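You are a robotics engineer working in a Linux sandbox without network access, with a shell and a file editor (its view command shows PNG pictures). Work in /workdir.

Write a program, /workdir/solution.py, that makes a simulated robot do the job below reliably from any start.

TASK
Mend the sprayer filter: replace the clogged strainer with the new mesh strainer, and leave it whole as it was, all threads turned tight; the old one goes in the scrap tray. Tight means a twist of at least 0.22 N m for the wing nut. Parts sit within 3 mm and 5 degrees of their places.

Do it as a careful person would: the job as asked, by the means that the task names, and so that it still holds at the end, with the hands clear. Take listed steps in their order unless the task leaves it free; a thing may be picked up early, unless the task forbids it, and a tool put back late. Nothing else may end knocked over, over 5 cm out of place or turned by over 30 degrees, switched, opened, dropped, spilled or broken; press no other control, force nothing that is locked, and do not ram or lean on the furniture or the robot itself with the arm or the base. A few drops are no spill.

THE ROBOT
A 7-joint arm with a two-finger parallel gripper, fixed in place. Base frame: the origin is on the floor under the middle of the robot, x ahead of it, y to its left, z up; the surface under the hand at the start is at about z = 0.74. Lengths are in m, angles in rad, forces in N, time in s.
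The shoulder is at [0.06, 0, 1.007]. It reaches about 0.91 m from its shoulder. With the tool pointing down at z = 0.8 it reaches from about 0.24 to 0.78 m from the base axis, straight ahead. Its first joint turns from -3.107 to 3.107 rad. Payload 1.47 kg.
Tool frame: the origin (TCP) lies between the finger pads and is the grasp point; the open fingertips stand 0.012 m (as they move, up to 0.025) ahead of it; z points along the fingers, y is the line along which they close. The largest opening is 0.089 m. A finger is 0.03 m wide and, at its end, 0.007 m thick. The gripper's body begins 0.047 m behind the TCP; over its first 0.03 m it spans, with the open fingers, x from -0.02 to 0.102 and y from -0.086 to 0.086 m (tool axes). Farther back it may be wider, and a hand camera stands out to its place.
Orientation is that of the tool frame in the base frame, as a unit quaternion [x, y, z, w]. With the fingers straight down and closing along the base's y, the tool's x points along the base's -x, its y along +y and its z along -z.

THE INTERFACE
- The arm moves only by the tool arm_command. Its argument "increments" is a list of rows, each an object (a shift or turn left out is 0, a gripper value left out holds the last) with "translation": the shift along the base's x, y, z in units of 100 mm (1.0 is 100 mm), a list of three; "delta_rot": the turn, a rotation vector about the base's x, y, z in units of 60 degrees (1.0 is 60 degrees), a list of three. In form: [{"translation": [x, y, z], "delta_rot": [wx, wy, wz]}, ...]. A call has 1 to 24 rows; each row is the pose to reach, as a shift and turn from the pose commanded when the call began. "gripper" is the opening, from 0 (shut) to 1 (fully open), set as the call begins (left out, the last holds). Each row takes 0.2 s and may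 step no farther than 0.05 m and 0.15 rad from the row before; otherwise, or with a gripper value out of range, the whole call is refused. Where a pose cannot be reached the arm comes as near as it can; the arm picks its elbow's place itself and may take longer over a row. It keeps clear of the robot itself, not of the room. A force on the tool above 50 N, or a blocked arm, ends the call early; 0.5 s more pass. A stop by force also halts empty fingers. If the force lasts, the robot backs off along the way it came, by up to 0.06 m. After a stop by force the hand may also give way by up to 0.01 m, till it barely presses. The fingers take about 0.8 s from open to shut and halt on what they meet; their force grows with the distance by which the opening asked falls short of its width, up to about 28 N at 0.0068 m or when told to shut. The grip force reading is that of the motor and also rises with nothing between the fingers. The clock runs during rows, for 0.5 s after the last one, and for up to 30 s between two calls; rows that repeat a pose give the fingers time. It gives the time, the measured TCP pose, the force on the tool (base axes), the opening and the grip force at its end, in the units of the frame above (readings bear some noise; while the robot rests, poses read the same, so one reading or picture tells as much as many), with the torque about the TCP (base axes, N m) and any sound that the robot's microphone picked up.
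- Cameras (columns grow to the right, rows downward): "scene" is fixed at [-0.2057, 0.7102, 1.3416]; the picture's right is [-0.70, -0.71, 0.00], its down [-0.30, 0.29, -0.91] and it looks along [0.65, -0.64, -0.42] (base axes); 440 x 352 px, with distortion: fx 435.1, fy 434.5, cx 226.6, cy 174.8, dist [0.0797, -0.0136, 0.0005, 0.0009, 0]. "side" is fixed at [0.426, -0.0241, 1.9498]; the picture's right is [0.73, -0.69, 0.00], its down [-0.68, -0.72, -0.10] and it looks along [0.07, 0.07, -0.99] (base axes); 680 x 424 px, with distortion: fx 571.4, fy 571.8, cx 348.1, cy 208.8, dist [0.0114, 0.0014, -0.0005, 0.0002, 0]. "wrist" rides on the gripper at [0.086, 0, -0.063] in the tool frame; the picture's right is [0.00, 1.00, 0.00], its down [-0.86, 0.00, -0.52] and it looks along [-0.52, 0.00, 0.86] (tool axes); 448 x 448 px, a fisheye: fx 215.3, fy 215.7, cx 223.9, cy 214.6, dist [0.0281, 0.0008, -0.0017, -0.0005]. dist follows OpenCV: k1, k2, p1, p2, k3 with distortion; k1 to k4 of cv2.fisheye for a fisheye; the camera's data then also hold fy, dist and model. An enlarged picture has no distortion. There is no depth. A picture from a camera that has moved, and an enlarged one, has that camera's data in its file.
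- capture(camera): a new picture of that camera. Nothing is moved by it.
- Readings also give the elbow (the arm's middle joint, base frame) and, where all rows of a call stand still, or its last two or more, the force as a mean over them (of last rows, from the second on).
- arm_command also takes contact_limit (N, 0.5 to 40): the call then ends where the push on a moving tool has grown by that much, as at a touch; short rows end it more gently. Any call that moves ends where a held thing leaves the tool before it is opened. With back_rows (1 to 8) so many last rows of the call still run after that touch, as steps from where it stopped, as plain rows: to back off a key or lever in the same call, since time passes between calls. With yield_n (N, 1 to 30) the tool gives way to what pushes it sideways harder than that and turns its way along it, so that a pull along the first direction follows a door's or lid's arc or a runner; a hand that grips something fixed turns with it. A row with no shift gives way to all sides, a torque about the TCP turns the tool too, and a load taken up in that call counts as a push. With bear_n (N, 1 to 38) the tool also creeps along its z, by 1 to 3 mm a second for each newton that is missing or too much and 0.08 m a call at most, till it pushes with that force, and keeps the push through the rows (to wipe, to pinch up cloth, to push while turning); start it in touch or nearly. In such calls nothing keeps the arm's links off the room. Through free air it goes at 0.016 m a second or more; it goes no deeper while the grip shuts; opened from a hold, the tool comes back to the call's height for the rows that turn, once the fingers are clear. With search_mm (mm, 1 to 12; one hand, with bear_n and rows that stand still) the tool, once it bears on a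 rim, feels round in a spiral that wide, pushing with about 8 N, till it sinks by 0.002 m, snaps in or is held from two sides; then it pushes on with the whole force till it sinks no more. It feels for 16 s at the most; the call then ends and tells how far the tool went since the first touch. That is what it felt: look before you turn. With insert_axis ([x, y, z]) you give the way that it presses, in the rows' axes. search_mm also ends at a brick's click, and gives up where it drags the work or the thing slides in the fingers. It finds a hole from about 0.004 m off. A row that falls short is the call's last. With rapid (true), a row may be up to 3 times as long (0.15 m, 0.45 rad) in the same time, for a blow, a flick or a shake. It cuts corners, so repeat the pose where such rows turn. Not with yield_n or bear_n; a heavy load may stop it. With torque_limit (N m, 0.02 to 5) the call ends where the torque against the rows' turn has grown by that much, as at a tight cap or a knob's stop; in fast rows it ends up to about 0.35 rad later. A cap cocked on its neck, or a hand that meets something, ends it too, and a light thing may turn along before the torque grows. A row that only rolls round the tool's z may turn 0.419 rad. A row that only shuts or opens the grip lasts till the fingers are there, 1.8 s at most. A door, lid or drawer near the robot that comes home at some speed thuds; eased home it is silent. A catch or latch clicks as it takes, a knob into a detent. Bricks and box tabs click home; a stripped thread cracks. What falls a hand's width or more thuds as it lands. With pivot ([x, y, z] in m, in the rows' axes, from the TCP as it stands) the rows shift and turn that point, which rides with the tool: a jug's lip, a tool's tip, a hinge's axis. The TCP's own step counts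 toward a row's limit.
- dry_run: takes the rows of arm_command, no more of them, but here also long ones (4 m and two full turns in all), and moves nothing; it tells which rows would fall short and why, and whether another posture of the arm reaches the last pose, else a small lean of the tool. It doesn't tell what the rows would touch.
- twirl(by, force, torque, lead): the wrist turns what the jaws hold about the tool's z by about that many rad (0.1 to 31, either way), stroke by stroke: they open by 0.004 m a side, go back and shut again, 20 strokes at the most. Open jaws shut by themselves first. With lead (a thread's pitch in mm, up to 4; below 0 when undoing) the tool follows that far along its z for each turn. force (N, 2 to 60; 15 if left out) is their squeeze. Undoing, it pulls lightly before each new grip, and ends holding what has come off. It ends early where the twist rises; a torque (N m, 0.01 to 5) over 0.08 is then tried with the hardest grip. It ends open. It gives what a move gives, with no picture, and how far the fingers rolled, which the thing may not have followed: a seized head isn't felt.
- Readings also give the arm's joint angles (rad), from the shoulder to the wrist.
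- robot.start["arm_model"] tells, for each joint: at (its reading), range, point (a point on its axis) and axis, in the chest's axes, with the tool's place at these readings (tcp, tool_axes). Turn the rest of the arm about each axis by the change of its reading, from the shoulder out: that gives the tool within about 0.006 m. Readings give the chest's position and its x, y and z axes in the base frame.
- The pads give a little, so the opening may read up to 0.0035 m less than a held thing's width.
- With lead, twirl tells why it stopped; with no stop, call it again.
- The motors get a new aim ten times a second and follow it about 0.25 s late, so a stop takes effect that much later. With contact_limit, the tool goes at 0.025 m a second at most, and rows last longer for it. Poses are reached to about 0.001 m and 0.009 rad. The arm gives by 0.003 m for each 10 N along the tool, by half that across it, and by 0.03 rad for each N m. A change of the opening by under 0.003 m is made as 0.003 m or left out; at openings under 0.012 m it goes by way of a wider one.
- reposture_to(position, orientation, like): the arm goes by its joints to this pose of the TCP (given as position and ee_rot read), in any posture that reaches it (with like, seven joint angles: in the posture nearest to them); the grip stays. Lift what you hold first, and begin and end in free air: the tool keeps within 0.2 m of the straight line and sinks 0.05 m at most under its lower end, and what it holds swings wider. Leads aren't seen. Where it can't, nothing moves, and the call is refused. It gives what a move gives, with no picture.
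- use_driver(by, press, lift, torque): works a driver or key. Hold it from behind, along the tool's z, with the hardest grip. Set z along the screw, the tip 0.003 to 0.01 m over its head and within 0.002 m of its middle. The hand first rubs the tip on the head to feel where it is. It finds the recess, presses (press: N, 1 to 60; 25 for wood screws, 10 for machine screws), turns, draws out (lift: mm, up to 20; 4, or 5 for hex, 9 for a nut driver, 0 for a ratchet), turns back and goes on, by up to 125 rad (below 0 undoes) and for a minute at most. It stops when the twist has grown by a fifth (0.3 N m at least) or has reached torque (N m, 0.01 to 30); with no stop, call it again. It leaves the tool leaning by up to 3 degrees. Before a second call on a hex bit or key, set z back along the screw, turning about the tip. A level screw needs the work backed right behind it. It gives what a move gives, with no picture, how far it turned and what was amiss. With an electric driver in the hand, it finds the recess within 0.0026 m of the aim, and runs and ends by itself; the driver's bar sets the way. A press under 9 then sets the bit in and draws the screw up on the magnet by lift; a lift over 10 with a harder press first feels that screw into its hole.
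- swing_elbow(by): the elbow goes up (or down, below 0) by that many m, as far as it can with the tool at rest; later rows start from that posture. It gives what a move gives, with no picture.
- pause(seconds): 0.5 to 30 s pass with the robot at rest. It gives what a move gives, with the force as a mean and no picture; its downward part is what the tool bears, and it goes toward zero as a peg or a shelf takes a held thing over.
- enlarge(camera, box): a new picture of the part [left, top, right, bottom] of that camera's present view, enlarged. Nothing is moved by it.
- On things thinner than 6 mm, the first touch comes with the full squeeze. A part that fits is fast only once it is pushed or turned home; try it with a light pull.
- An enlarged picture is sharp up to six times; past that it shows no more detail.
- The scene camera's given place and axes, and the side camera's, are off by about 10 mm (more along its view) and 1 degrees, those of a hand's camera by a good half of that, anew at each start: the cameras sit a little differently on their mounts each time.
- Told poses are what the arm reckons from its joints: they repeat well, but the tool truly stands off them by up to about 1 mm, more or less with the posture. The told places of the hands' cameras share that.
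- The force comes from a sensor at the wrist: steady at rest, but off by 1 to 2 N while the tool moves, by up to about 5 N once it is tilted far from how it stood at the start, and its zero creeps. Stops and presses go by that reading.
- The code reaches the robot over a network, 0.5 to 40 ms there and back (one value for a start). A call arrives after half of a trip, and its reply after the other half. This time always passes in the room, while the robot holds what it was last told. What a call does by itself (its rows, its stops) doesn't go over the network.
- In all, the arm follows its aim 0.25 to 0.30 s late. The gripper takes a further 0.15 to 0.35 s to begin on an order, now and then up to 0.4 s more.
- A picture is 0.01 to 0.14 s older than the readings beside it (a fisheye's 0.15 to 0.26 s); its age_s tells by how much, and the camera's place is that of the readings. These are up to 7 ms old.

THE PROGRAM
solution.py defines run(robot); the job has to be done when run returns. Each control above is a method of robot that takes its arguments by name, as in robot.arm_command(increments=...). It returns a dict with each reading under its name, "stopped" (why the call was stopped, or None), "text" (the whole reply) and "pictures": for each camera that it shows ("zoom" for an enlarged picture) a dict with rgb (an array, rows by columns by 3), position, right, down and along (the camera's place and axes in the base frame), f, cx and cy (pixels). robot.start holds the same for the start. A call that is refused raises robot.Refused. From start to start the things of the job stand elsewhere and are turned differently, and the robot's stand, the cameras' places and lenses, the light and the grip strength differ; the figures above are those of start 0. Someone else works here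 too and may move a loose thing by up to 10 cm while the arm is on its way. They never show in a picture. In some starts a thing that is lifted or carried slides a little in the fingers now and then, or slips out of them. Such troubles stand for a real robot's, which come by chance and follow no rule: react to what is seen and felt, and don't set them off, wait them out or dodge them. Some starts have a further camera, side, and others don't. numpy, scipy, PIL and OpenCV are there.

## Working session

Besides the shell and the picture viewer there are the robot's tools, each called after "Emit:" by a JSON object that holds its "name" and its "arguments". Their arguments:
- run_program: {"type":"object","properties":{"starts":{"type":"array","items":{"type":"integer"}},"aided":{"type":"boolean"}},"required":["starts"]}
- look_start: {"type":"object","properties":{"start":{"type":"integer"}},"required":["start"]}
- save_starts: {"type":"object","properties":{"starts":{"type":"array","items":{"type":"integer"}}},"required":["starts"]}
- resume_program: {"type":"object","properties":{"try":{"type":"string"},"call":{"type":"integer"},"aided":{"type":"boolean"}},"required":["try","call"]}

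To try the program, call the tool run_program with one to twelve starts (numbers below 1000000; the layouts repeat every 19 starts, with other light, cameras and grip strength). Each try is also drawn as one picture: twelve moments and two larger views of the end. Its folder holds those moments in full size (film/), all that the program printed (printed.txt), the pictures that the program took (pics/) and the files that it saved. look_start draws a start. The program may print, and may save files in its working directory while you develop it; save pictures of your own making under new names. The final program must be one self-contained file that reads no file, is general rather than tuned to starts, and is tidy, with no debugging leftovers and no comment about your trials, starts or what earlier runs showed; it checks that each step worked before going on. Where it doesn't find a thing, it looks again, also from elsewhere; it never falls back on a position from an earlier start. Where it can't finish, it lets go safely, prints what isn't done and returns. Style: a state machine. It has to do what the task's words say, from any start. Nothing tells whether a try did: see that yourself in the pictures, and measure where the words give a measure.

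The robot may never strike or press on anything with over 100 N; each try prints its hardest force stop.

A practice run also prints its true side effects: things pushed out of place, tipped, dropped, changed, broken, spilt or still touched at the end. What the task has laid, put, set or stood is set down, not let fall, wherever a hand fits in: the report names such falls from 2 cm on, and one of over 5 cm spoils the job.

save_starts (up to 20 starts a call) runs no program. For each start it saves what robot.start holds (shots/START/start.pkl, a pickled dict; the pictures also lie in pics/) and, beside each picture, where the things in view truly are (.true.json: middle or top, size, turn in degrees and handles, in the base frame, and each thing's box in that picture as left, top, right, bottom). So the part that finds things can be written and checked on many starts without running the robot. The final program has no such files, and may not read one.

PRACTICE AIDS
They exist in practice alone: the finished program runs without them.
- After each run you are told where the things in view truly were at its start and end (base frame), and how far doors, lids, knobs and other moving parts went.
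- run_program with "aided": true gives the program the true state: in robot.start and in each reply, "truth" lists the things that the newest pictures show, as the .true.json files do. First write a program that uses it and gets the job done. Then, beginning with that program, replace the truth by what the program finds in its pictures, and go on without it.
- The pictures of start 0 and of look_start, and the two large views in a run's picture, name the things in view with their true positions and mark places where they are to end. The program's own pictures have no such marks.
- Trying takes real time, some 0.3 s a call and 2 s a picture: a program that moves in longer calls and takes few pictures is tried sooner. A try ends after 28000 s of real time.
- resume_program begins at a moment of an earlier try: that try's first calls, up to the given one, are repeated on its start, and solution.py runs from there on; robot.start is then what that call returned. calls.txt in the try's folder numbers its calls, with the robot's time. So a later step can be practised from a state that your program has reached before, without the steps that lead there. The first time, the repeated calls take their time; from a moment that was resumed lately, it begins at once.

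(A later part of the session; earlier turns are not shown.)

```bash
cd /workdir; cat src/35_search.py src/37_kinds.py; ls runs/043_start0/pics | grep png | tail -30 | tr '\n' ' '
```

```text
# ---------------------------------------------------------------- searching for things

FAINT, SEEN, SURE = 0.33, 0.4, 0.5
PADS = np.array([0, 0, 0.018])


def thinned(*columns, count=70):
    picks = np.unique(np.linspace(0, len(columns[0]) - 1, count).astype(int)) if len(columns[0]) else []
    return [column[picks] for column in columns]


def grid(xs, ys, zs):
    return np.array([(x, y, z) for x in xs for y in ys for z in zs], float)


def colour_match(shape, pose, view, shifts=np.zeros((1, 3)), covers=()):
    """For each shift: how many of the shape's painted points show their colour, and how many show at all."""
    points, colours = shape.skin(pose, view.camera.p, covers)
    pixels = view.project(pose(points) + shifts[:, None])
    rows, columns = view.cells(pixels)
    seen = view.unobstructed[rows, columns] & view.inside(pixels)
    matches = np.zeros(len(shifts))
    for colour in set(colours):
        matches += (view.colours[colour][rows, columns] & seen & (colours == colour)).sum(axis=1)
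    return matches, seen.sum(axis=1)


def colour_share(shape, pose, views, covers=()):
    """How much of the shape's paint shows its colour; a half if next to none of it is in sight."""
    matches, seen = np.sum([colour_match(shape, pose, view, covers=covers) for view in views], axis=0)
    return float((matches[0] + 1.5) / (seen[0] + 3))


def likeness(shape, pose, view, shifts):
    """A quick score, by edges and colour, of the shape standing at each shift from the pose."""
    points, tangents = thinned(*shape.outline(pose, view.camera.p))
    _, normals = view.edge_pixels(pose(points), tangents @ pose.R.T)
    directions = np.rint(np.arctan2(normals[:, 1], normals[:, 0]) / (math.pi / 8)).astype(int) % 8
    pixels = view.project(pose(points) + shifts[:, None])
    rows, columns = view.cells(pixels)
    seen = view.unobstructed[rows, columns] & view.inside(pixels)
    edges = np.where(seen, view.edge_maps[directions, rows, columns], 0.15).mean(axis=1)
    matches, seen = colour_match(shape, pose, view, shifts)
    return edges * (0.25 + (matches + 2) / (seen + 5))


def likeliest(shape, poses, views, shifts, count):
    """The best few of the poses, each at its best shift."""
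    ranked = []
    for pose in poses:
        scores = sum(likeness(shape, pose, view, shifts) for view in views)
        ranked.append((scores.max(), pose.shifted(shifts[scores.argmax()])))
    return [pose for _, pose in sorted(ranked, key=lambda entry: -entry[0])[:count]]


def blobs(view, colour, area, z):
    """The middles, at height z, of the patches of a colour that are about as large as the given area."""
    mask = cv2.morphologyEx(view.colours[colour].astype(np.uint8), cv2.MORPH_CLOSE, np.ones((3, 3), np.uint8))
    _, _, sizes, centres = cv2.connectedComponentsWithStats(mask)
    for size, centre in zip(sizes[1:, cv2.CC_STAT_AREA], centres[1:]):
        point = view.ground(centre, z)
        expected = area * (view.focal[0] / np.linalg.norm(point - view.camera.p)) ** 2
        if max(4, 0.12 * expected) < size < 6 * expected:
            yield point, centre


class Kind:
    """A sort of thing: its shape, the ways it can rest, and the colour patches that give it away.

    patches are the middles of those patches (mm, own frame), area their size (mm²), period the turn about
    its own axis after which it looks the same (0 for round things), and tilts those it can rest at (degrees).
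    """

    def __init__(self, name, shape, colour, patches, area, period, tilts=(0,)):
        self.name, self.shape, self.colour, self.period = name, shape, colour, period
        self.patches, self.area = np.array(patches) * MM, area * MM ** 2
        self.tilts = np.radians(tilts)
        self.height = shape.corners[:, 2].max()
        self.middle = UP * self.height / 2
        self.size = np.ptp(shape.corners, axis=0).max()

    def resting(self, rotation, level):
        """The pose so turned, with its middle over the origin and its lowest corner at the level."""
        return Pose([*-(rotation @ self.middle)[:2], level - (self.shape.corners @ rotation[2]).min()], rotation)

    def nearest_tilt(self, pose):
        return self.tilts[np.abs(self.tilts - pose.tilt).argmin()]

    def settled(self, pose, tilt, level):
        """The pose rocked to a tilt and set on a level."""
        rotation = righting(pose.R[:, 2], tilt) @ pose.R
        return Pose([*pose.p[:2], self.resting(rotation, level).p[2]], rotation)

    def attitudes(self):
        step = 0.13 if self.size > 0.11 else 0.22
        for tilt in self.tilts:
            span = 2 * math.pi if math.sin(tilt) > 0.1 else self.period
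            yield from (about_z(yaw) @ about_x(tilt) for yaw in np.arange(0, span + 1e-6, step))


def guesses(kind, view, centre, level):
    """The likeliest resting poses of a thing that has one of its patches at a pixel."""
    reach = np.linspace(-1, 1, 9) * min(0.2 * kind.size, 1.3 * math.sqrt(kind.area))
    rests = [kind.resting(rotation, level) for rotation in kind.attitudes()]
    poses = [rest.shifted(view.ground(centre, patch[2]) - patch) for rest in rests for patch in rest(kind.patches)]
    return likeliest(kind.shape, poses, [view], grid(reach, reach, [0]), 4)


def spins(kind, pose, span):
    """The pose turned about its own axis by up to span, unless the thing is round or the fingers square it."""
    angles = np.arange(-span, span + 0.01, 0.125) if kind.shape is NUT else [0]
    return [pose @ Pose(R=about_z(angle)) for angle in angles]


def aligned(kind, pose, view, span):
    """The likeliest of those turns, within a few millimetres of the pose."""
    steps = np.array([-2, 0, 2]) * MM
    coarse = view.coarse(pose(kind.middle), 2 * MM)
    turned, = likeliest(kind.shape, spins(kind, pose, span), [coarse], grid(steps, steps, steps), 1)
    return Pose(pose.p, turned.R)


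def share_in_sight(shape, pose, views, covers):
    """How much of a shape's outline is not behind the covers."""
    visible, whole = (sum(len(shape.outline(pose, view.camera.p, hiding)[0]) for view in views)
                      for hiding in (covers, ()))
    return visible / max(whole, 1)


def rated(fit, shape, views, covers=()):
    """The fit with a quality that also counts its colour, and how much of it there is to be seen."""
    colour = min(1.0, 0.2 + colour_share(shape, fit.pose, views, covers) / 0.7)
    fit.quality = fit.support * colour * min(1.0, 2 * share_in_sight(shape, fit.pose, views, covers))
    return fit


def refine(kind, pose, views, error=0.0, loose=False, covers=()):
    """Fits a thing from a guess, turning it about its middle. A loose fit frees its height and tilt too."""
    turns = 0.15 if kind.period or abs(pose.R[2, 2]) < 0.95 else 0.0
    freedom = [0.006, 0.006, 0.004 if loose else 0.0004, *[0.15 if loose else 0.0] * 2, turns]
    reaches = views[0].reaches(pose(kind.middle), error) if error else (6, 3, 2)
    fit = fit_shape(kind.shape, pose, views, freedom, reaches, covers=covers, pivot=kind.middle)
    return rated(fit, kind.shape, views, covers)


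def best_of(fits):
    return max(filter(None, fits), key=lambda fit: fit.quality, default=None)


def search(kind, views, level, remoteness, credible=lambda fit: True, covers=()):
    """The first sure fit of a thing resting at a level, or else the best faint one.

    Patches of its colour are tried in the order of their remoteness, and not at all if that is over 1.
    """
    height = level + kind.patches[:, 2].mean()
    patches = [(remoteness(point), view, centre)
               for view in views for point, centre in blobs(view, kind.colour, kind.area, height)]
    best = None
    for _, view, centre in sorted((patch for patch in patches if patch[0] < 1), key=lambda patch: patch[0])[:20]:
        fits = [refine(kind, pose, views, covers=covers) for pose in guesses(kind, view, centre, level)]
        best = best_of([best, *(fit for fit in fits if fit.quality > FAINT and credible(fit))])
        if best and best.quality > SURE:
            break
    return best


def around(centre, radius):
    """A remoteness that grows to 1 at a radius from a centre."""
    return lambda point: np.linalg.norm((point - centre)[:2]) / radius


def examine(kind, pose, views, covers):
    """Settles from close-ups how a thing rests that is known to be about at a pose."""
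    middle = pose(kind.middle)
    level = pose(kind.shape.corners)[:, 2].min()
    rests = [kind.resting(rotation, level).shifted(middle * [1, 1, 0]) for rotation in kind.attitudes()]
    steps = np.linspace(-9, 9, 7) * MM
    coarse = [view.coarse(middle, 2.5 * MM) for view in views]
    poses = [pose, *likeliest(kind.shape, rests, coarse, grid(steps, steps, steps[1::2] / 1.5), 5)]
    views = [view.coarse(middle, kind.size / 45) for view in views]
    return best_of(refine(kind, guess, views, 4 * MM, True, covers) for guess in poses)


def in_hand(kind, hold, view):
    """Fits a held part (tool frame) where it should be, or else wherever it has slid or swung to."""
    swung = [Pose(PADS, about_y(pitch)) @ pose.shifted(-PADS)
             for pose in spins(kind, hold, 0.5)[::2] for pitch in np.linspace(-0.6, 0.6, 15)]
    shifts = grid(np.arange(-12, 13, 2), [0], np.arange(-6, 37, 2)) * MM
    poses = [aligned(kind, hold, view, 0.5), *likeliest(kind.shape, swung, [view.coarse(PADS, 2 * MM)], shifts, 5)]
    freedom = [0.004, 0.0003, 0.004, 0.005, 0.08, 0.1 if kind.shape is NUT else 0]
    reaches = view.reaches(PADS, 3 * MM)
    firm, *others = (rated(fit_shape(kind.shape, pose, [view], freedom, reaches, pivot=pose.inverse()(PADS)),
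                           kind.shape, [view]) for pose in poses)
    moved = best_of(others)
    return moved if moved.quality > firm.quality + 0.06 else firm
# ---------------------------------------------------------------- the kinds of things


class Grip:
    """How a part is taken (mm): how far along it, and how wide it is there.

    For a standing part, along is the TCP's place. For a lying one it is the place that the pads meet, and
    depth how far under the part's axis they reach.
    """

    def __init__(self, along, width, depth=0):
        self.along, self.width, self.depth = along * MM, width * MM, depth * MM


class PartKind(Kind):
    """A kind of loose part, its grips from the top and from the side, and the tilt from which it rights itself."""

    def __init__(self, *kind, top, side, steady, reversible=False):
        super().__init__(*kind)
        self.top, self.side, self.steady, self.reversible = top, side, steady, reversible
        self.reversal = Pose(UP * self.height, about_x(math.pi))


STRAINER_HANDLING = {"top": Grip(84, 28), "side": Grip(54, 27, 12), "steady": 0.15, "reversible": True}
FILTER = Kind("filter", CLOSED_FILTER, "green", [(0, 0, 30)], 9000, math.pi)
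SCRAP_TRAY = Kind("scrap tray", TRAY, "red", [(0, 0, 25)], 22000, math.pi)
MESH_STRAINER = PartKind("mesh strainer", NEW_STRAINER, "blue", [(0, 0, 73), (0, 0, 3)], 400, 0, (0, 90),
                         **STRAINER_HANDLING)
CLOGGED_STRAINER = PartKind("clogged strainer", OLD_STRAINER, "beige", [(0, 0, 73), (0, 0, 38)], 900, 0, (0, 90),
                            **STRAINER_HANDLING)
STRAINER_STOPPER = PartKind("stopper", STOPPER, "black", [(0, 0, 14)], 700, 0, (0, 51, 116, 180),
                            top=Grip(38, 17.8), side=Grip(9.5, 30, 11), steady=0.4)
FILTER_HOUSING = PartKind("housing", HOUSING, "steel", [(0, 0, 107), (0, 0, 54)], 1700, 0, (0, 90, 180),
                          top=Grip(98, 50.7), side=Grip(80, 50.7, 15), steady=0.15)
CLAMP_BAR = PartKind("clamp bar", BAR, "green", [(0, 0, 10)], 3300, math.pi, (0, 90),
                     top=Grip(26.8, 26), side=Grip(6, 12, -4), steady=0.9, reversible=True)
WING_NUT = PartKind("wing nut", NUT, "brass", [(0, 0, 12)], 520, math.pi, (0, 90, 117),
                    top=Grip(27.5, 18.5), side=Grip(20, 39.5, 8), steady=0.55)
298_wrist.png 301_wrist.png 304_wrist.png 308_wrist.png 311_wrist.png 314_zoom.png 317_zoom.png 321_zoom.png 324_wrist.png 327_wrist.png 331_wrist.png 334_wrist.png 337_wrist.png 340_wrist.png 346_zoom.png 350_zoom.png 353_zoom.png 357_zoom.png 363_zoom.png 367_zoom.png 374_zoom.png 380_zoom.png 384_zoom.png 387_zoom.png 397_zoom.png 403_zoom.png 407_zoom.png 424_zoom.png 430_zoom.png 435_zoom.png 
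```

```bash
cd /workdir; cat src/60_job.py
```

```text
# ---------------------------------------------------------------- the job

PITCH = 1.25 * MM
THREAD_TOP = 173.5 * MM
TIGHT = 0.38
NUT_OPENING = 0.05
NUT_HOLD = Pose(UP * WING_NUT.top.along, FINGERS_DOWN)
SURVEY_VIEWS = [(0.36, 0, 1.2, 2.7), (0.45, 0.6, 1.2, 2.2), (0.58, 0.45, 1.12, 0.9),
                (0.5, 0, 1.2, 0), (0.58, -0.45, 1.12, -0.9), (0.45, -0.6, 1.2, -2.2)]
CALIBRATION_VIEWS = [(0.04, -0.7), (0.04, 2.3), (-0.04, 3.8), (-0.04, 0.8)]
MOUNT_FREEDOM = [0.006] * 3 + [0.01] * 3
LOOKING_HEIGHT = 0.31

State = enum.Enum("State", "SURVEY CALIBRATE MAP CHOOSE UNSCREW PICK PARK SCRAP FIT RUN_DOWN TIGHTEN "
                           "RECOVER SEEK INSPECT GIVE_UP LEAVE DONE")


class Job:
    """The state machine. Each state is the method of its name, and returns the next state.

    part is the part in work and errand the state that it is bound for. While it is carried, hold is its
    pose in the tool frame, and square tells that it sits there truly enough to be fitted.
    """

    def __init__(self, robot):
        self.arm = Arm(robot)
        self.scene = Scene()
        self.part = self.errand = self.hold = None
        self.square = self.tight = False
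        self.reason = None
        self.tries = collections.Counter()

    @property
    def hand(self):
        return Hand(self.arm.aim, self.hold, self.arm.width)

    def run(self):
        state = State.SURVEY
        while state is not State.DONE:
            try:
                state = getattr(self, state.name.lower())()
            except (Slipped, Surprise, Stuck, self.arm.robot.Refused) as trouble:
                state = self.after(state, trouble)

    def after(self, state, trouble):
        """The state that deals with a trouble met in another."""
        if self.reason:
            return State.LEAVE if state is State.GIVE_UP else State.DONE
        if isinstance(trouble, (Slipped, Surprise)):
            return State.RECOVER if isinstance(trouble, Slipped) else State.SEEK
        self.reason = str(trouble)
        return State.GIVE_UP

    def attempt(self, step, limit):
        """Counts a try at a step with the present part."""
        self.tries[step, self.part] += 1
        if self.tries[step, self.part] > limit:
            raise Stuck(f"could not {step} the {self.part.kind.name}")

    # ---- getting to know the bench

    def survey(self):
        """Finds the filter and takes pictures of the table from all round it."""
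        arm = self.arm
        under = np.array([*arm.pose.p[:2], TABLE])
        view = arm.view(arm.lens)
        arm.calibration.wood = table_colour(view, under)
        fit = search(FILTER, [view], TABLE, around(under, 1.5))
        arm.unwind()
        for angle in (0, 0.7, -0.7, 1.4, -1.4):
            if fit is None:
                arm.follow(arc(arm.aim, tool_pose(at_polar(0.4, angle, 1.2), angle + 2.7)))
                fit = search(FILTER, [arm.photo()], TABLE, around(under, 1.5))
        if fit is None:
            raise Stuck("the filter is nowhere to be seen")
        views = self.scene.survey = self.tour(azimuth(fit.pose.p))
        fit = fit_shape(CLOSED_FILTER, fit.pose, views, [0.01, 0.01, 0, 0, 0, 0.03], (12, 8, 5, 3), MOUNT_FREEDOM)
        arm.calibration.mount = fit.mount
        self.scene.place_filter(fit.pose)
        return State.CALIBRATE

    def tour(self, angle):
        views = []
        for radius, aside, z, swing in SURVEY_VIEWS:
            self.travel(tool_pose(at_polar(radius, angle + aside, z), angle + aside + swing))
            views.append(self.arm.photo())
        if self.arm.contorted:
            self.arm.unwind()
        return views

    def calibrate(self):
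        """Fits the filter's pose and the camera's mount together, and feels the filter's height."""
        arm, scene = self.arm, self.scene
        base = scene.base
        arm.follow(arc(arm.aim, tool_pose(base([0, 0, 0.33]), base.yaw - 0.7)))
        views = list(scene.survey)
        for x, heading in CALIBRATION_VIEWS:
            arm.follow(arc(arm.aim, tool_pose(base([x, 0, 0.295]), base.yaw + heading)))
            views.append(arm.close_up(base(CLOSED_FILTER.corners), 1.05))
        freedom = [0.004, 0.004, 0.002, 0, 0, 0.02]
        fit = fit_shape(CLOSED_FILTER, base, views, freedom, (16, 8, 5, 3), MOUNT_FREEDOM)
        arm.calibration.mount = fit.mount
        arm.follow(arc(arm.aim, tool_pose(fit.pose([0, 0, 0.27]), fit.pose.yaw)))
        gap = self.touch(fit.pose(UP * BAR_TOP), fit.pose.yaw)
        arm.shift(0.04 * UP)
        if abs(gap) > 6 * MM:
            raise Stuck("the filter's top is not where it shows")
        freedom[2] = 0
        base = fit.pose.shifted(gap * UP)
        fit = fit_shape(CLOSED_FILTER, base, views, freedom, (6, 4, 3), MOUNT_FREEDOM)
        arm.calibration.mount = fit.mount
        scene.place_filter(fit.pose)
        return State.MAP

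    def map(self):
        """Finds the new strainer and the tray, and maps what else stands on the table."""
        scene = self.scene
        remoteness = around(scene.base.p, 1.0)
        for thing in (scene.new, scene.tray):
            fit = search(thing.kind, scene.survey, scene.level, remoteness)
            for aside in (0.5, -0.5):
                if fit is None:
                    self.arm.move(Pose([*self.arm.aim.p[:2], 1.12], self.arm.aim.R))
                    fit = search(thing.kind, self.tour(azimuth(scene.base.p) + aside), scene.level, remoteness)
            if fit is None:
                raise Stuck(f"the {thing.kind.name} is nowhere to be seen")
            thing.pose = fit.pose
        for thing in scene.loose:
            thing.home = thing.middle
        scene.bench = Bench(scene.base.p)
        scene.bench.carve(scene.survey, scene.shapes(tray=TRAY))
        return State.CHOOSE

    # ---- choosing the next errand

    def choose(self):
        """Goes on with the part in hand, or else takes the next one; what is in its way comes off first."""
        scene = self.scene
        if any(thing.lost for thing in scene.loose):
            return State.SEEK
        if self.hold:
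            return State.PARK if self.errand is State.FIT and not self.square else self.errand
        if self.arm.contorted:
            self.arm.unwind()
        missing = [part for part in scene.assembly if not part.seated] if scene.scrapped else [scene.old]
        if not missing:
            return State.INSPECT if self.tight else State.TIGHTEN
        wanted = next(filter(scene.cramped, missing), missing[0])
        self.part = scene.in_the_way(wanted) or wanted
        self.errand = State.SCRAP if self.part is scene.old else State.FIT if self.part is missing[0] else State.PARK
        return State.UNSCREW if scene.on_stud(self.part) else State.PICK

    # ---- moves and looks that several states share

    def travel(self, goal, opening=None):
        """Goes to a tool pose over everything on the way, opening the fingers meanwhile; low down it feels its way."""
        arm, scene = self.arm, self.scene
        if scene.bench is None:
            arm.follow(arc(arm.aim, goal))
            return
        widest = max(arm.width, opening or 0)
        leaning = max(lean_of(arm.aim), lean_of(goal)) > 0.3
        points = np.vstack([hand_points(0), hand_points(widest / 2), hand_points(widest, leaning)])
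        if self.hold:
            points = np.vstack([points, self.hold(self.part.kind.shape.points[::6])])
        way = scene.route(arm.aim, goal, points, low=bool(self.hold))
        cut = max((number for number, tool in enumerate(way, 1) if scene.bench.in_open_air(tool(points))), default=0)
        options = {} if opening is None else {"gripper": opening / FULL_OPENING}
        if not (arm.follow(way[:cut], **options) and arm.follow(way[cut:], contact_limit=8, **options)):
            self.balk(goal)

    def balk(self, pose):
        """Lifts the hand off something unforeseen, and shuns the pose that led to it."""
        self.scene.balked.append(pose)
        self.arm.shift(0.04 * UP, 0.01)
        raise Surprise

    def overhead(self, point, swing, height=LOOKING_HEIGHT):
        """The tool pose for looking down on a point."""
        position = at_polar(np.clip(radius_of(point), 0.3, 0.6), azimuth(point), self.scene.level + height)
        return tool_pose(position, azimuth(point) + swing)

    def look_round(self, point, look):
        """Pictures of a place from three sides."""
        views = []
        for swing in np.copysign(2.1, swing_of(self.arm.aim)) * np.array([1, 0, -1]):
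            self.travel(self.overhead(point, swing))
            views.append(look())
        return views

    def touch(self, point, heading):
        """Brings the shut fingers down on a point from above; tells how much higher they met something."""
        arm = self.arm
        if arm.width > 2 * MM:
            arm.grip(0)
        goal = tool_pose(point + UP * fingertip(0), heading)
        if arm.move(goal.shifted(0.008 * UP), 0.005, contact_limit=4):
            arm.move(goal.shifted(-0.008 * UP), 0.002, contact_limit=3)
        return arm.pose.p[2] - goal.p[2]

    def press_home(self, part, heading):
        """Feels the top of a part that was just fitted, pressing ever harder while it stands high."""
        top = part.pose(UP * part.kind.height)
        gap = self.touch(top, heading)
        for depth in (5 * MM, 8 * MM, 11 * MM):
            if 0.8 * MM < gap < 7 * MM:
                self.arm.shift(-(gap + depth) * UP, 0.002)
                self.arm.shift((gap + depth + 0.005) * UP)
                gap = self.touch(top, heading)
        self.arm.shift(0.03 * UP)
        return abs(gap) < 1.6 * MM

    def sight(self, thing):
        """Takes a close look at a thing where it should be, and corrects its place."""
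        kind, covers = thing.kind, self.scene.shapes(without=thing)
        view = self.arm.close_up(thing.corners, 1.5)
        pose = aligned(kind, thing.pose, view, 1.6)
        fit, free = (refine(kind, pose, [view], 3 * MM, loose, covers) for loose in (False, True))
        if self.scene.on_stud(thing) or (free.quality > fit.quality + 0.1 and thing is not self.scene.tray):
            fit = free
        examined, thing.examined = thing.examined, False
        if fit.quality > SEEN:
            self.scene.place(thing, fit.pose)
        elif not examined:
            thing.lost = True
            raise Surprise

    def check_hold(self):
        """Looks at how the part sits in the fingers; tells whether it has shifted there."""
        kind, arm = self.part.kind, self.arm
        slid = self.hold.shifted(0.012 * UP)
        view = arm.close_up(arm.pose(np.vstack([self.hold(kind.shape.corners), slid(kind.shape.corners)])), 1.4)
        fit = in_hand(kind, self.hold, view.seen_from(arm.pose))
        shift = fit.pose(self.hold.inverse()(PADS)) - PADS
        swing = angle_between(fit.pose.R[:, 2], self.hold.R[:, 2])
        if fit.quality > SEEN and (np.linalg.norm(shift) > 4 * MM or swing > 0.09):
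            self.hold, self.square = fit.pose, False
            return True
        if kind is WING_NUT:
            self.hold = Pose(self.hold.p, self.hold.R @ about_z((self.hold.inverse() @ fit.pose).yaw))
        if fit.quality > SEEN and shift[2] > 2 * MM:
            self.hold = self.hold.shifted(shift * UP)
            return True
        return False

    def let_go(self, pose, seated):
        """Opens the fingers and draws them clear of the part, which stays at the pose."""
        part, arm = self.part, self.arm
        arm.grip(arm.width + 0.014)
        part.pose, part.seated, self.hold = pose, seated, None
        arm.move(part.hover(arm.aim), 0.012)

    def set_down(self, goal, level):
        """Lowers the held part to a tool pose, at which it should meet a level top, and lets it go there.

        If it meets something too high, other spots are tried first. A part let go at another height than
        was foreseen is looked for afterwards.
        """
        arm, part, kind = self.arm, self.part, self.part.kind
        self.travel(goal.shifted(0.045 * UP))
        if self.check_hold():
            return
        if arm.move(goal.shifted(0.006 * UP), 0.005, contact_limit=4):
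            arm.move(goal.shifted(-0.025 * UP), 0.0015, contact_limit=2.5)
        excess = arm.pose.p[2] - goal.p[2]
        self.tries["land"] = self.tries["land"] + 1 if excess > 6 * MM or not arm.stopped else 0
        if 0 < self.tries["land"] < 3:
            self.balk(goal)
        pose = arm.pose @ self.hold
        self.let_go(kind.settled(pose, 0 if pose.tilt < kind.steady + 0.1 else kind.nearest_tilt(pose), level), False)
        part.lost = abs(excess) > 6 * MM

    # ---- carrying parts

    def planned_grasp(self):
        for _ in range(2):
            grasp = self.scene.grasp(self.part, to_stand=self.errand is not State.SCRAP)
            if grasp:
                return grasp
            self.scene.bench.taper(self.part.middle)
        raise Stuck(f"the hand cannot get at the {self.part.kind.name}")

    def pick(self):
        """Looks at the part, takes it and lifts it."""
        arm, scene, part = self.arm, self.scene, self.part
        self.attempt("pick up", 16)
        grasp = self.planned_grasp()
        self.travel(grasp.hover, grasp.opening)
        self.sight(part)
        grasp = self.planned_grasp()
        if apart(arm.aim, grasp.hover, 0.01, 0.3) or abs(arm.width - grasp.opening) > 3 * MM:
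            self.travel(grasp.hover, grasp.opening)
        arm.settle(grasp.hover)
        arm.move(grasp.tool, 0.004, contact_limit=5)
        missed = grasp.tool.inverse()(arm.pose.p) * [1, 0, 1]
        if missed[2] > (-3 if grasp.grip else -6) * MM:
            arm.grip(0)
            if grasp.took(arm.width):
                return self.lift(grasp.hold().shifted(-missed), grasp.square)
            arm.grip(grasp.opening)
        arm.move(grasp.hover, 0.012)
        scene.balked.append(grasp.hover)
        part.lost = True
        return State.SEEK

    def lift(self, hold, square):
        """Lifts the gripped part off the table, or clear of the studs."""
        arm, scene, part = self.arm, self.scene, self.part
        rise = scene.level + CLEAR_OF_STUDS - part.corners[:, 2].min() if scene.on_filter(part) else 0.02
        self.hold, self.square, arm.load = hold, square, arm.width
        part.pose, part.seated = None, False
        arm.shift(rise * UP, 0.01)
        self.check_hold()
        return State.CHOOSE

    def park(self):
        """Puts the held part on the table, upright if the hold allows."""
        self.attempt("put down", 12)
        goal = self.scene.parking(self.part, self.hand)
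        if goal is None:
            raise Stuck(f"there is no room for the {self.part.kind.name}")
        self.set_down(goal, self.scene.level)
        return State.CHOOSE

    def scrap(self):
        """Looks at the tray and puts the old strainer in."""
        scene = self.scene
        self.attempt("scrap", 8)
        self.travel(self.overhead(scene.tray.middle, 0, 0.19))
        self.sight(scene.tray)
        goal = scene.scrapping(self.hand)
        if goal is None:
            raise Stuck("the tray is out of reach")
        self.set_down(goal, scene.level + 4 * MM)
        return State.CHOOSE

    def fit(self):
        """Puts the held part on the filter, and feels that it is home."""
        arm, scene, part = self.arm, self.scene, self.part
        self.attempt("fit", 6)
        is_nut = part in scene.nuts
        seat = scene.base @ part.seat
        heading = scene.base.yaw + math.pi * (is_nut or math.cos(self.hold.yaw) < 0)
        seat = seat @ Pose(R=about_z(heading - (seat @ self.hold.inverse()).yaw))
        if is_nut:
            seat = seat.shifted(UP * (THREAD_TOP - part.seat.p[2]))
        goal = seat @ self.hold.inverse()
        foot = seat.p[2] - scene.level
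        clear, mouth = (goal.shifted(UP * (height - foot)) for height in (CLEAR_OF_STUDS, part.mouth + 4 * MM))
        self.travel(clear)
        if self.check_hold():
            return State.CHOOSE
        arm.settle(clear.shifted(-0.012 * UP))
        if arm.move(mouth, 0.005, contact_limit=5):
            arm.settle(mouth)
        if not self.insert(goal, part.slack):
            arm.move(Pose([*arm.aim.p[:2], clear.p[2]], arm.aim.R), 0.01)
            self.square = False
        elif is_nut:
            return State.RUN_DOWN
        else:
            self.let_go(seat, seated=True)
            part.seated = self.press_home(part, heading)
            part.lost = not part.seated
        return State.CHOOSE

    def insert(self, goal, slack):
        """Lowers the held part to within slack of its seat; where it catches, goes the way that it is pushed."""
        arm = self.arm
        arm.rest()
        free, aside = arm.force, np.zeros(3)
        for count in range(16):
            arm.move(goal.shifted(aside - 4 * MM * UP), 0.002, contact_limit=3)
            height = arm.pose.p[2]
            if height < goal.p[2] + 1.5 * MM:
                return True
            arm.shift(-2.5 * MM * UP)
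            arm.rest()
            push = (arm.force - free) * [1, 1, 0]
            if arm.pose.p[2] < height - 1.2 * MM:
                aside += push / 6000
                continue
            if height < goal.p[2] + slack:
                arm.shift(2 * MM * UP)
                return True
            spiral = about_z(2.4 * count) @ [0.8 * MM * math.sqrt(count + 1), 0, 0]
            aside = aside + 0.9 * MM * unit(push) if np.linalg.norm(push) > 1.5 else spiral
            arm.move(Pose([*arm.aim.p[:2], height + 3 * MM], arm.aim.R))
            arm.move(Pose([*(goal.p + aside)[:2], height + 3 * MM], goal.R))
        return False

    # ---- the wing nuts

    def nut_grasp(self, nut, way):
        """The tool pose along a nut's wings that leaves the wrist room to turn it that way (1 undoes)."""
        stud = self.scene.stud_near(nut.pose.p)
        swing = wrap(way * (nut.pose.yaw - azimuth(stud)) + math.pi / 2 - 0.45, math.pi) - math.pi / 2 + 0.45
        return tool_pose([*stud[:2], nut.pose.p[2] + WING_NUT.top.along], azimuth(stud) + way * swing)

    def reach_nut(self, nut, way):
        """Looks at a nut on its stud and brings the open fingers round it."""
        self.travel(nut.hover(self.nut_grasp(nut, way)), NUT_OPENING)
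        self.sight(nut)
        grasp = self.nut_grasp(nut, way)
        self.arm.follow(arc(self.arm.aim, nut.hover(grasp)))
        self.arm.move(grasp, 0.004, contact_limit=5)

    def leave_nut(self, nut):
        self.arm.grip(NUT_OPENING)
        self.arm.move(nut.hover(self.arm.aim))

    def grip_nut(self, nut, way):
        """Rolls the open fingers back along the nut's wings and shuts them."""
        arm = self.arm
        grasp = self.nut_grasp(nut, way)
        angle = swing_of(grasp) - swing_of(arm.aim)
        if abs(angle) > 0.05:
            arm.roll(angle)
        arm.settle(grasp)
        arm.grip(0)
        if abs(arm.width - WING_NUT.top.width) > 3 * MM:
            self.leave_nut(nut)
            nut.lost = True
            raise Surprise

    def turn_nut(self, nut, angle, **options):
        """Turns the gripped nut along its thread, anticlockwise above zero."""
        before = swing_of(self.arm.pose)
        done = self.arm.roll(angle, angle * PITCH / (2 * math.pi), **options)
        turned = swing_of(self.arm.pose) - before
        nut.pose = Pose(nut.pose.p + UP * turned * PITCH / (2 * math.pi), about_z(self.arm.pose.yaw))
        return done

    def comes_off(self):
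        """Whether the gripped nut follows a light pull."""
        arm = self.arm
        height = arm.pose.p[2]
        arm.shift(4 * MM * UP)
        if arm.pose.p[2] > height + 2.6 * MM:
            return True
        arm.shift(-4 * MM * UP)
        return False

    def unscrew(self):
        """Undoes the nut by half turns till it comes off."""
        arm, nut = self.arm, self.part
        self.attempt("undo", 5)
        self.tight = False
        for stroke in range(24):
            if stroke < 2:
                self.reach_nut(nut, 1)
            self.grip_nut(nut, 1)
            self.turn_nut(nut, math.pi / 2 - swing_of(arm.aim))
            if nut.pose.p[2] > self.scene.level + THREAD_TOP - 2 * MM and self.comes_off():
                return self.lift(NUT_HOLD, True)
            arm.grip(NUT_OPENING)
        return State.UNSCREW

    def run_down(self):
        """Screws the nut that was just put on down to a little over its seat, and tries that it has taken."""
        arm, nut = self.arm, self.part
        nut.pose = Pose(self.scene.base(nut.seat.p * [1, 1, 0] + UP * THREAD_TOP), about_z(arm.pose.yaw))
        nut.seated, self.hold, arm.load = True, None, None
        for stroke in range(11):
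            if stroke:
                arm.grip(NUT_OPENING)
                self.grip_nut(nut, -1)
            self.turn_nut(nut, -math.pi / 2 - swing_of(arm.aim), torque_limit=0.25)
            if stroke == 3 and self.comes_off():
                return self.lift(NUT_HOLD, False)
        self.leave_nut(nut)
        return State.CHOOSE

    def tighten(self):
        """Turns the nuts by turns, so that the bar stays level, till both hold the twist down on the bar."""
        scene = self.scene
        self.part, held = scene.nuts[0], 0
        self.attempt("tighten", 5)
        for nut in scene.nuts * 16:
            held = held + 1 if self.tighten_nut(nut) else 0
            if held == 3:
                break
        for nut in scene.nuts:
            nut.seated = nut.pose.p[2] < scene.level + BAR_TOP + 3 * MM
        self.tight = held == 3
        return State.CHOOSE

    def tighten_nut(self, nut):
        """One stroke of half a turn at most; tells whether it ended at the full twist."""
        arm = self.arm
        self.reach_nut(nut, -1)
        arm.rest()
        idle = arm.torque[2]
        self.grip_nut(nut, -1)
        twist = 0.0
        if not self.turn_nut(nut, max(-math.pi, -1.6 - swing_of(arm.aim)), step=0.14, torque_limit=0.1):
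            while twist < TIGHT and swing_of(arm.aim) > -2.7:
                self.turn_nut(nut, -0.07 if twist < 0.28 else -0.04)
                twist = arm.torque[2] - idle
        self.leave_nut(nut)
        return twist >= TIGHT

    # ---- troubles

    def recover(self):
        """After a slip: goes on if the fingers still hold the part, or else counts it as lost."""
        arm, part = self.arm, self.part
        arm.grip(0)
        if arm.width > 2.5 * MM:
            arm.load, self.square = arm.width, False
            self.check_hold()
        else:
            part.pose, part.lost, self.hold = arm.pose @ self.hold, True, None
        return State.CHOOSE

    def seek(self):
        """Looks from all sides for what is lost, and for anything else round there that has moved."""
        arm, scene = self.arm, self.scene
        self.tries["seek"] += 1
        if self.tries["seek"] > 24:
            raise Stuck("things keep turning up out of place")
        lost = next((thing for thing in scene.loose if thing.lost), None)
        centre = lost.middle if lost else arm.pose.p
        if arm.contorted:
            arm.unwind()
        views = self.look_round(centre, arm.photo)
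        scene.bench.carve(views)
        if lost:
            self.find(lost, views)
        for thing in scene.loose:
            near = thing.pose and np.linalg.norm((thing.middle - centre)[:2]) < 0.3
            if near and thing is not lost and not thing.lost and not scene.shows(thing, views):
                fit = scene.locate(thing, views, 0.2)
                if not (fit and self.confirm(thing, fit.pose)) and thing.seated:
                    thing.lost = not self.confirm(thing, thing.pose)
        return State.CHOOSE

    def find(self, thing, views):
        """Makes sure of a lost thing's place: by the pictures at hand, else by tours of the whole table."""
        scene = self.scene
        for within, point in ((0.45, None), (1.5, scene.base.p), (1.5, thing.middle)):
            views, refuted = views if point is None else self.tour(azimuth(point)), []
            while len(refuted) < 3 and (fit := scene.locate(thing, views, within, refuted)):
                if self.confirm(thing, fit.pose):
                    return
                refuted.append(fit.pose(thing.kind.middle))
        raise Stuck(f"the {thing.kind.name} is nowhere to be seen")

    def confirm(self, thing, pose):
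        """Takes close-ups of a place; if the thing is there, notes how it rests."""
        kind, scene = thing.kind, self.scene
        close_up = functools.partial(self.arm.close_up, pose(kind.shape.corners), 1.8)
        fit = examine(kind, pose, self.look_round(pose(kind.middle), close_up), scene.shapes(without=thing))
        thing.examined = fit.quality > SEEN and scene.possible(thing, fit.pose)
        if thing.examined:
            scene.place(thing, fit.pose)
        return thing.examined

    # ---- the ends

    def inspect(self):
        """Sees that the old strainer is still in the tray, and leaves the hand high over it."""
        scene = self.scene
        self.travel(self.overhead(scene.tray.middle, 0))
        self.sight(scene.tray)
        self.sight(scene.old)
        if not scene.scrapped:
            return State.CHOOSE
        print("The filter is mended.")
        return State.DONE

    def give_up(self):
        """Tells what is left undone, and puts down what is held."""
        scene = self.scene
        undone = [] if scene.scrapped else ["the clogged strainer is not in the tray"]
        undone += [f"the {part.kind.name} is not in its place" for part in scene.assembly if not part.seated]
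        undone += [] if self.tight else ["the wing nuts are not tightened"]
        print(f"Not done, because {self.reason}: {'; '.join(undone) or 'the last look is missing'}.")
        for _ in range(3):
            goal = self.hold and scene.parking(self.part, self.hand)
            if goal:
                self.set_down(goal, scene.level)
        return State.LEAVE

    def leave(self):
        """Lets go, only once what is still held bears on something, and lifts the hand."""
        arm = self.arm
        arm.load = None
        if self.hold:
            arm.shift((self.scene.level - arm.aim.p[2]) * UP, 0.005, contact_limit=4)
        arm.grip(arm.width + 0.014)
        arm.shift(max(TABLE + LOOKING_HEIGHT - arm.aim.p[2], 0) * UP)
        return State.DONE


def run(robot):
    Job(robot).run()
```

```bash
cd /workdir; cat dev/mont.py; P=runs/043_start0/pics; python3 dev/mont.py dev/a.png 3 448 $P/283_wrist.png $P/286_wrist.png $P/289_wrist.png $P/295_wrist.png $P/304_wrist.png $P/311_wrist.png; ls runs/043_start2/pics | grep png | tr '\n' ' '
```

```text
import cv2,sys,glob,numpy as np,os
# usage: mont.py out cols height files...
out=sys.argv[1]; cols=int(sys.argv[2]); H=int(sys.argv[3]); fs=sys.argv[4:]
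ims=[]
for f in fs:
    i=cv2.imread(f); i=cv2.resize(i,(int(i.shape[1]*H/i.shape[0]),H),interpolation=cv2.INTER_CUBIC)
    cv2.putText(i,os.path.basename(f)[:-4],(3,14),0,0.5,(0,255,255),1); ims.append(i)
rows=[np.hstack(ims[k:k+cols]) for k in range(0,len(ims),cols)]
W=max(r.shape[1] for r in rows)
cv2.imwrite(out,np.vstack([np.pad(r,((0,0),(0,W-r.shape[1]),(0,0))) for r in rows]))
000_scene.png 000_side.png 000_wrist.png 006_wrist.png 010_wrist.png 013_wrist.png 017_wrist.png 020_wrist.png 024_wrist.png 029_zoom.png 034_zoom.png 037_zoom.png 042_zoom.png 053_zoom.png 064_zoom.png 134_zoom.png 139_zoom.png 148_zoom.png 158_zoom.png 227_zoom.png 232_zoom.png 239_zoom.png 245_zoom.png 249_zoom.png 257_zoom.png 262_zoom.png 278_wrist.png 282_wrist.png 287_wrist.png 290_zoom.png 293_zoom.png 296_zoom.png 300_zoom.png 305_zoom.png 309_zoom.png 317_zoom.png 322_zoom.png 327_zoom.png 330_zoom.png 338_zoom.png 345_zoom.png 349_zoom.png 366_zoom.png 372_zoom.png 377_zoom.png 403_zoom.png 409_zoom.png 415_zoom.png 423_zoom.png 429_zoom.png 433_zoom.png 441_zoom.png 444_wrist.png 447_wrist.png 450_wrist.png 454_zoom.png 457_zoom.png 460_zoom.png 463_zoom.png 466_zoom.png 469_zoom.png 473_zoom.png 476_zoom.png 479_zoom.png 484_wrist.png 487_wrist.png 490_wrist.png 493_wrist.png 496_wrist.png 500_wrist.png 505_zoom.png 508_zoom.png 511_zoom.png 514_zoom.png 519_zoom.png 523_zoom.png 530_zoom.png 533_wrist.png 536_wrist.png 539_wrist.png 542_zoom.png 545_zoom.png 548_zoom.png 552_zoom.png 555_zoom.png 558_zoom.png 561_zoom.png 564_zoom.png 567_zoom.png 570_zoom.png 573_zoom.png 577_zoom.png 581_zoom.png 586_zoom.png 589_zoom.png 596_zoom.png 599_wrist.png 602_wrist.png 605_wrist.png 608_zoom.png 612_zoom.png 615_zoom.png 618_zoom.png 621_zoom.png 624_zoom.png 632_wrist.png 635_wrist.png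 638_wrist.png 642_zoom.png 645_zoom.png 648_zoom.png 651_zoom.png 656_zoom.png 659_zoom.png 666_zoom.png 669_wrist.png 672_wrist.png 676_wrist.png 679_zoom.png 682_zoom.png 685_zoom.png 688_zoom.png 693_zoom.png 696_zoom.png 703_zoom.png 706_wrist.png 709_wrist.png 713_wrist.png 716_zoom.png 719_zoom.png 722_zoom.png 725_zoom.png 728_zoom.png 731_zoom.png 735_zoom.png 740_zoom.png 743_zoom.png 751_zoom.png 754_wrist.png 757_wrist.png 760_wrist.png 763_zoom.png 766_zoom.png 769_zoom.png 772_zoom.png 775_zoom.png 778_zoom.png 784_zoom.png 789_zoom.png 792_zoom.png 
```

View /workdir/dev/a.png

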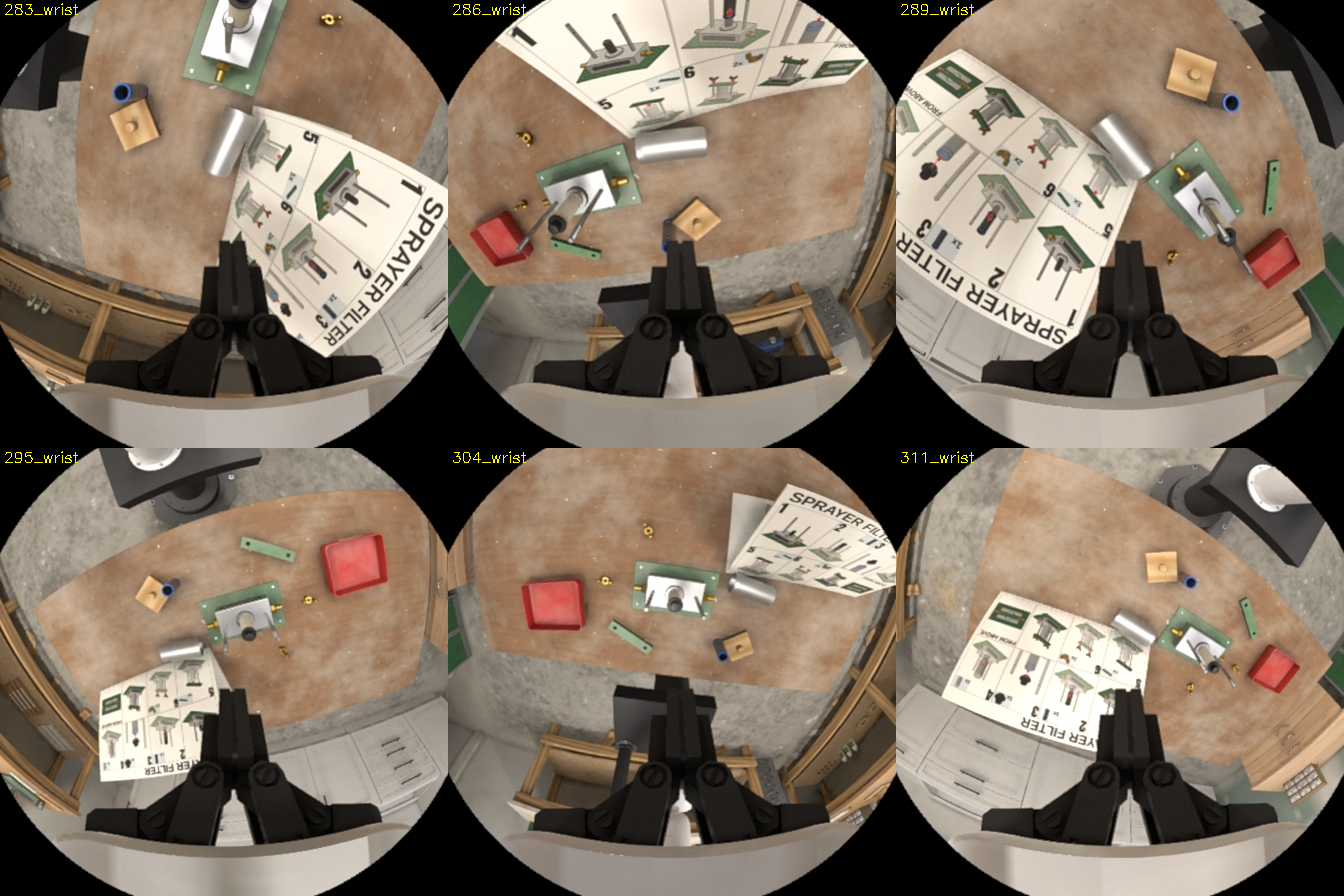

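```bash
cd /workdir; cat src/20_shapes.py; P=runs/043_start2/pics; python3 dev/mont.py dev/a.png 4 330 $P/290_zoom.png $P/293_zoom.png $P/296_zoom.png $P/249_zoom.png $P/441_zoom.png $P/473_zoom.png $P/476_zoom.png $P/479_zoom.png
```

```text
# ---------------------------------------------------------------- shapes (mm, origin at the foot)

STUD = 48
STUD_TOP = 182.5 * MM
BAR_TOP = 166 * MM


def wing(side):
    profile = [(6.6, 11.6), (9.0, 1.0), (18.8, 9.8), (20.4, 22.8), (18.0, 24.6), (12.2, 25.4)]
    return Solid([(side * x * MM, y * MM, z * MM) for x, z in profile for y in (-2.1, 2.1)], "brass")


def strainer_shape(ring_colour, mesh_colour):
    return Shape([lathe([(14, 0), (14, 7.2)], ring_colour), lathe([(14, 68.8), (14, 76)], ring_colour),
                  lathe([(13.4, 7.2), (13.4, 68.8)], mesh_colour)], [(10.5, 76, 0, 0, 1), (10.5, 0, 0, 0, -1)])


def tray_shape():
    corners = [circle(11, z, x, y, 16) for x in (-74, 74) for y in (-54, 54) for z in (0, 40)]
    return Shape([Solid(np.vstack(corners), "red")], spacing=4)


NUT = Shape([lathe([(9.2, 0), (9.2, 11.6)], "brass"), wing(1), wing(-1)],
            [(4.3, 11.6, 0, 0, 1), (4.3, 0, 0, 0, -1)], spacing=1)
BAR = Shape([block((-64, 64), (-13, 13), (0, 12), "green")],
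            [(4.85, z, x, 0, facing) for x in (-STUD, STUD) for z, facing in ((12, 1), (0, -1))])
HOUSING = Shape([lathe([(25.2, 0), (25.2, 104.6)]), lathe([(25.2, 104.6), (24.1, 106.8), (21.5, 108)], "steel")],
                [(24.1, 106.8, 0, 0, 1), (22.4, 0, 0, 0, -1)], spacing=2)
STOPPER = Shape([lathe([(9, 0), (10.3, 2), (10.3, 8)], "black"), lathe([(15, 8), (15, 11)], "black"),
                 lathe([(8.9, 11), (8.9, 23.8), (7.7, 25)], "black")], spacing=1)
NEW_STRAINER = strainer_shape("blue", None)
OLD_STRAINER = strainer_shape("beige", "beige")
TRAY = tray_shape()
TRAY_WALLS = Shape([*(block((x, x + 6), (-65, 65), (0, 40)) for x in (-85, 79)),
                    *(block((-85, 85), (y, y + 6), (0, 40)) for y in (-65, 59)),
                    block((-85, 85), (-65, 65), (0, 3))], spacing=20)

SCREW_RIMS = [(3.9, 5.3, x, y, 1) for x in (-86, 86) for y in (-46, 46)]
BODY_SOLIDS = [block((-99, 99), (-59, 59), (0, 5), "green"), block((-62.5, 62.5), (-34, 34), (5, 46)),
               *(lathe([(4, 46), (4, 180.8), (2.95, 182.3)], x=x) for x in (-STUD, STUD))]
HOSE_TAILS = [block((-74, 74), (-10, 10), (15, 35)), block((-95, 95), (-6, 6), (19, 31))]
SPIGOT = [lathe([(21.4, 46), (21.4, 52)]), lathe([(9.3, 52), (9.3, 96), (5.5, 101)])]
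BARE_FILTER = Shape([*BODY_SOLIDS, *HOSE_TAILS, *SPIGOT], spacing=10)
CLOSED_FILTER = Shape([*BODY_SOLIDS, lathe([(25.2, 46), (25.2, 150.6), (24.1, 152.8), (21.5, 154)]),
                       block((-64, 64), (-13, 13), (154, 166), "green")], SCREW_RIMS, spacing=2)


def fingertip(opening):
    """How far the fingertips stand ahead of the TCP; they swing back as they open."""
    return MM * np.interp(opening / MM, [0, 19, 28, 40, 51, 70, 89], [24.2, 25.1, 24.8, 24.1, 22.5, 18.6, 12.2])


@functools.cache
def finger_shape(opening):
    """Pads, links and palm in the tool frame."""
    tip, half = fingertip(opening) / MM, opening / MM / 2
    pad = [(half, tip), (half + 7, tip), (half, tip - 40), (half + 14, tip - 40)]
    link = [(half + 3, tip - 36), (half + 20, tip - 36), (10, -47), (46 + 0.85 * half, -47), (46 + 0.85 * half, -72)]
    solids = [Solid([(x * MM, side * y * MM, z * MM) for y, z in profile for x in (-15, 15)])
              for profile in (pad, link) for side in (-1, 1)]
    palm = [(x * a * MM, y * MM, z * MM) for a, z in ((21, -47), (40, -100)) for x in (-1, 1) for y in (-43, 43)]
    return Shape([*solids, Solid(palm)], spacing=8)


HAND_BODY = Shape([block((38, 102), (-24, 24), (-100, -53)), block((-58, -20), (-23, 23), (-120, -78)),
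                   block((-42, 42), (-45, 45), (-290, -100))], spacing=12)
WRIST_JOINTS = Shape([lathe([(125, -300), (125, -200)]), lathe([(80, -300), (80, -200)])], spacing=25)
```

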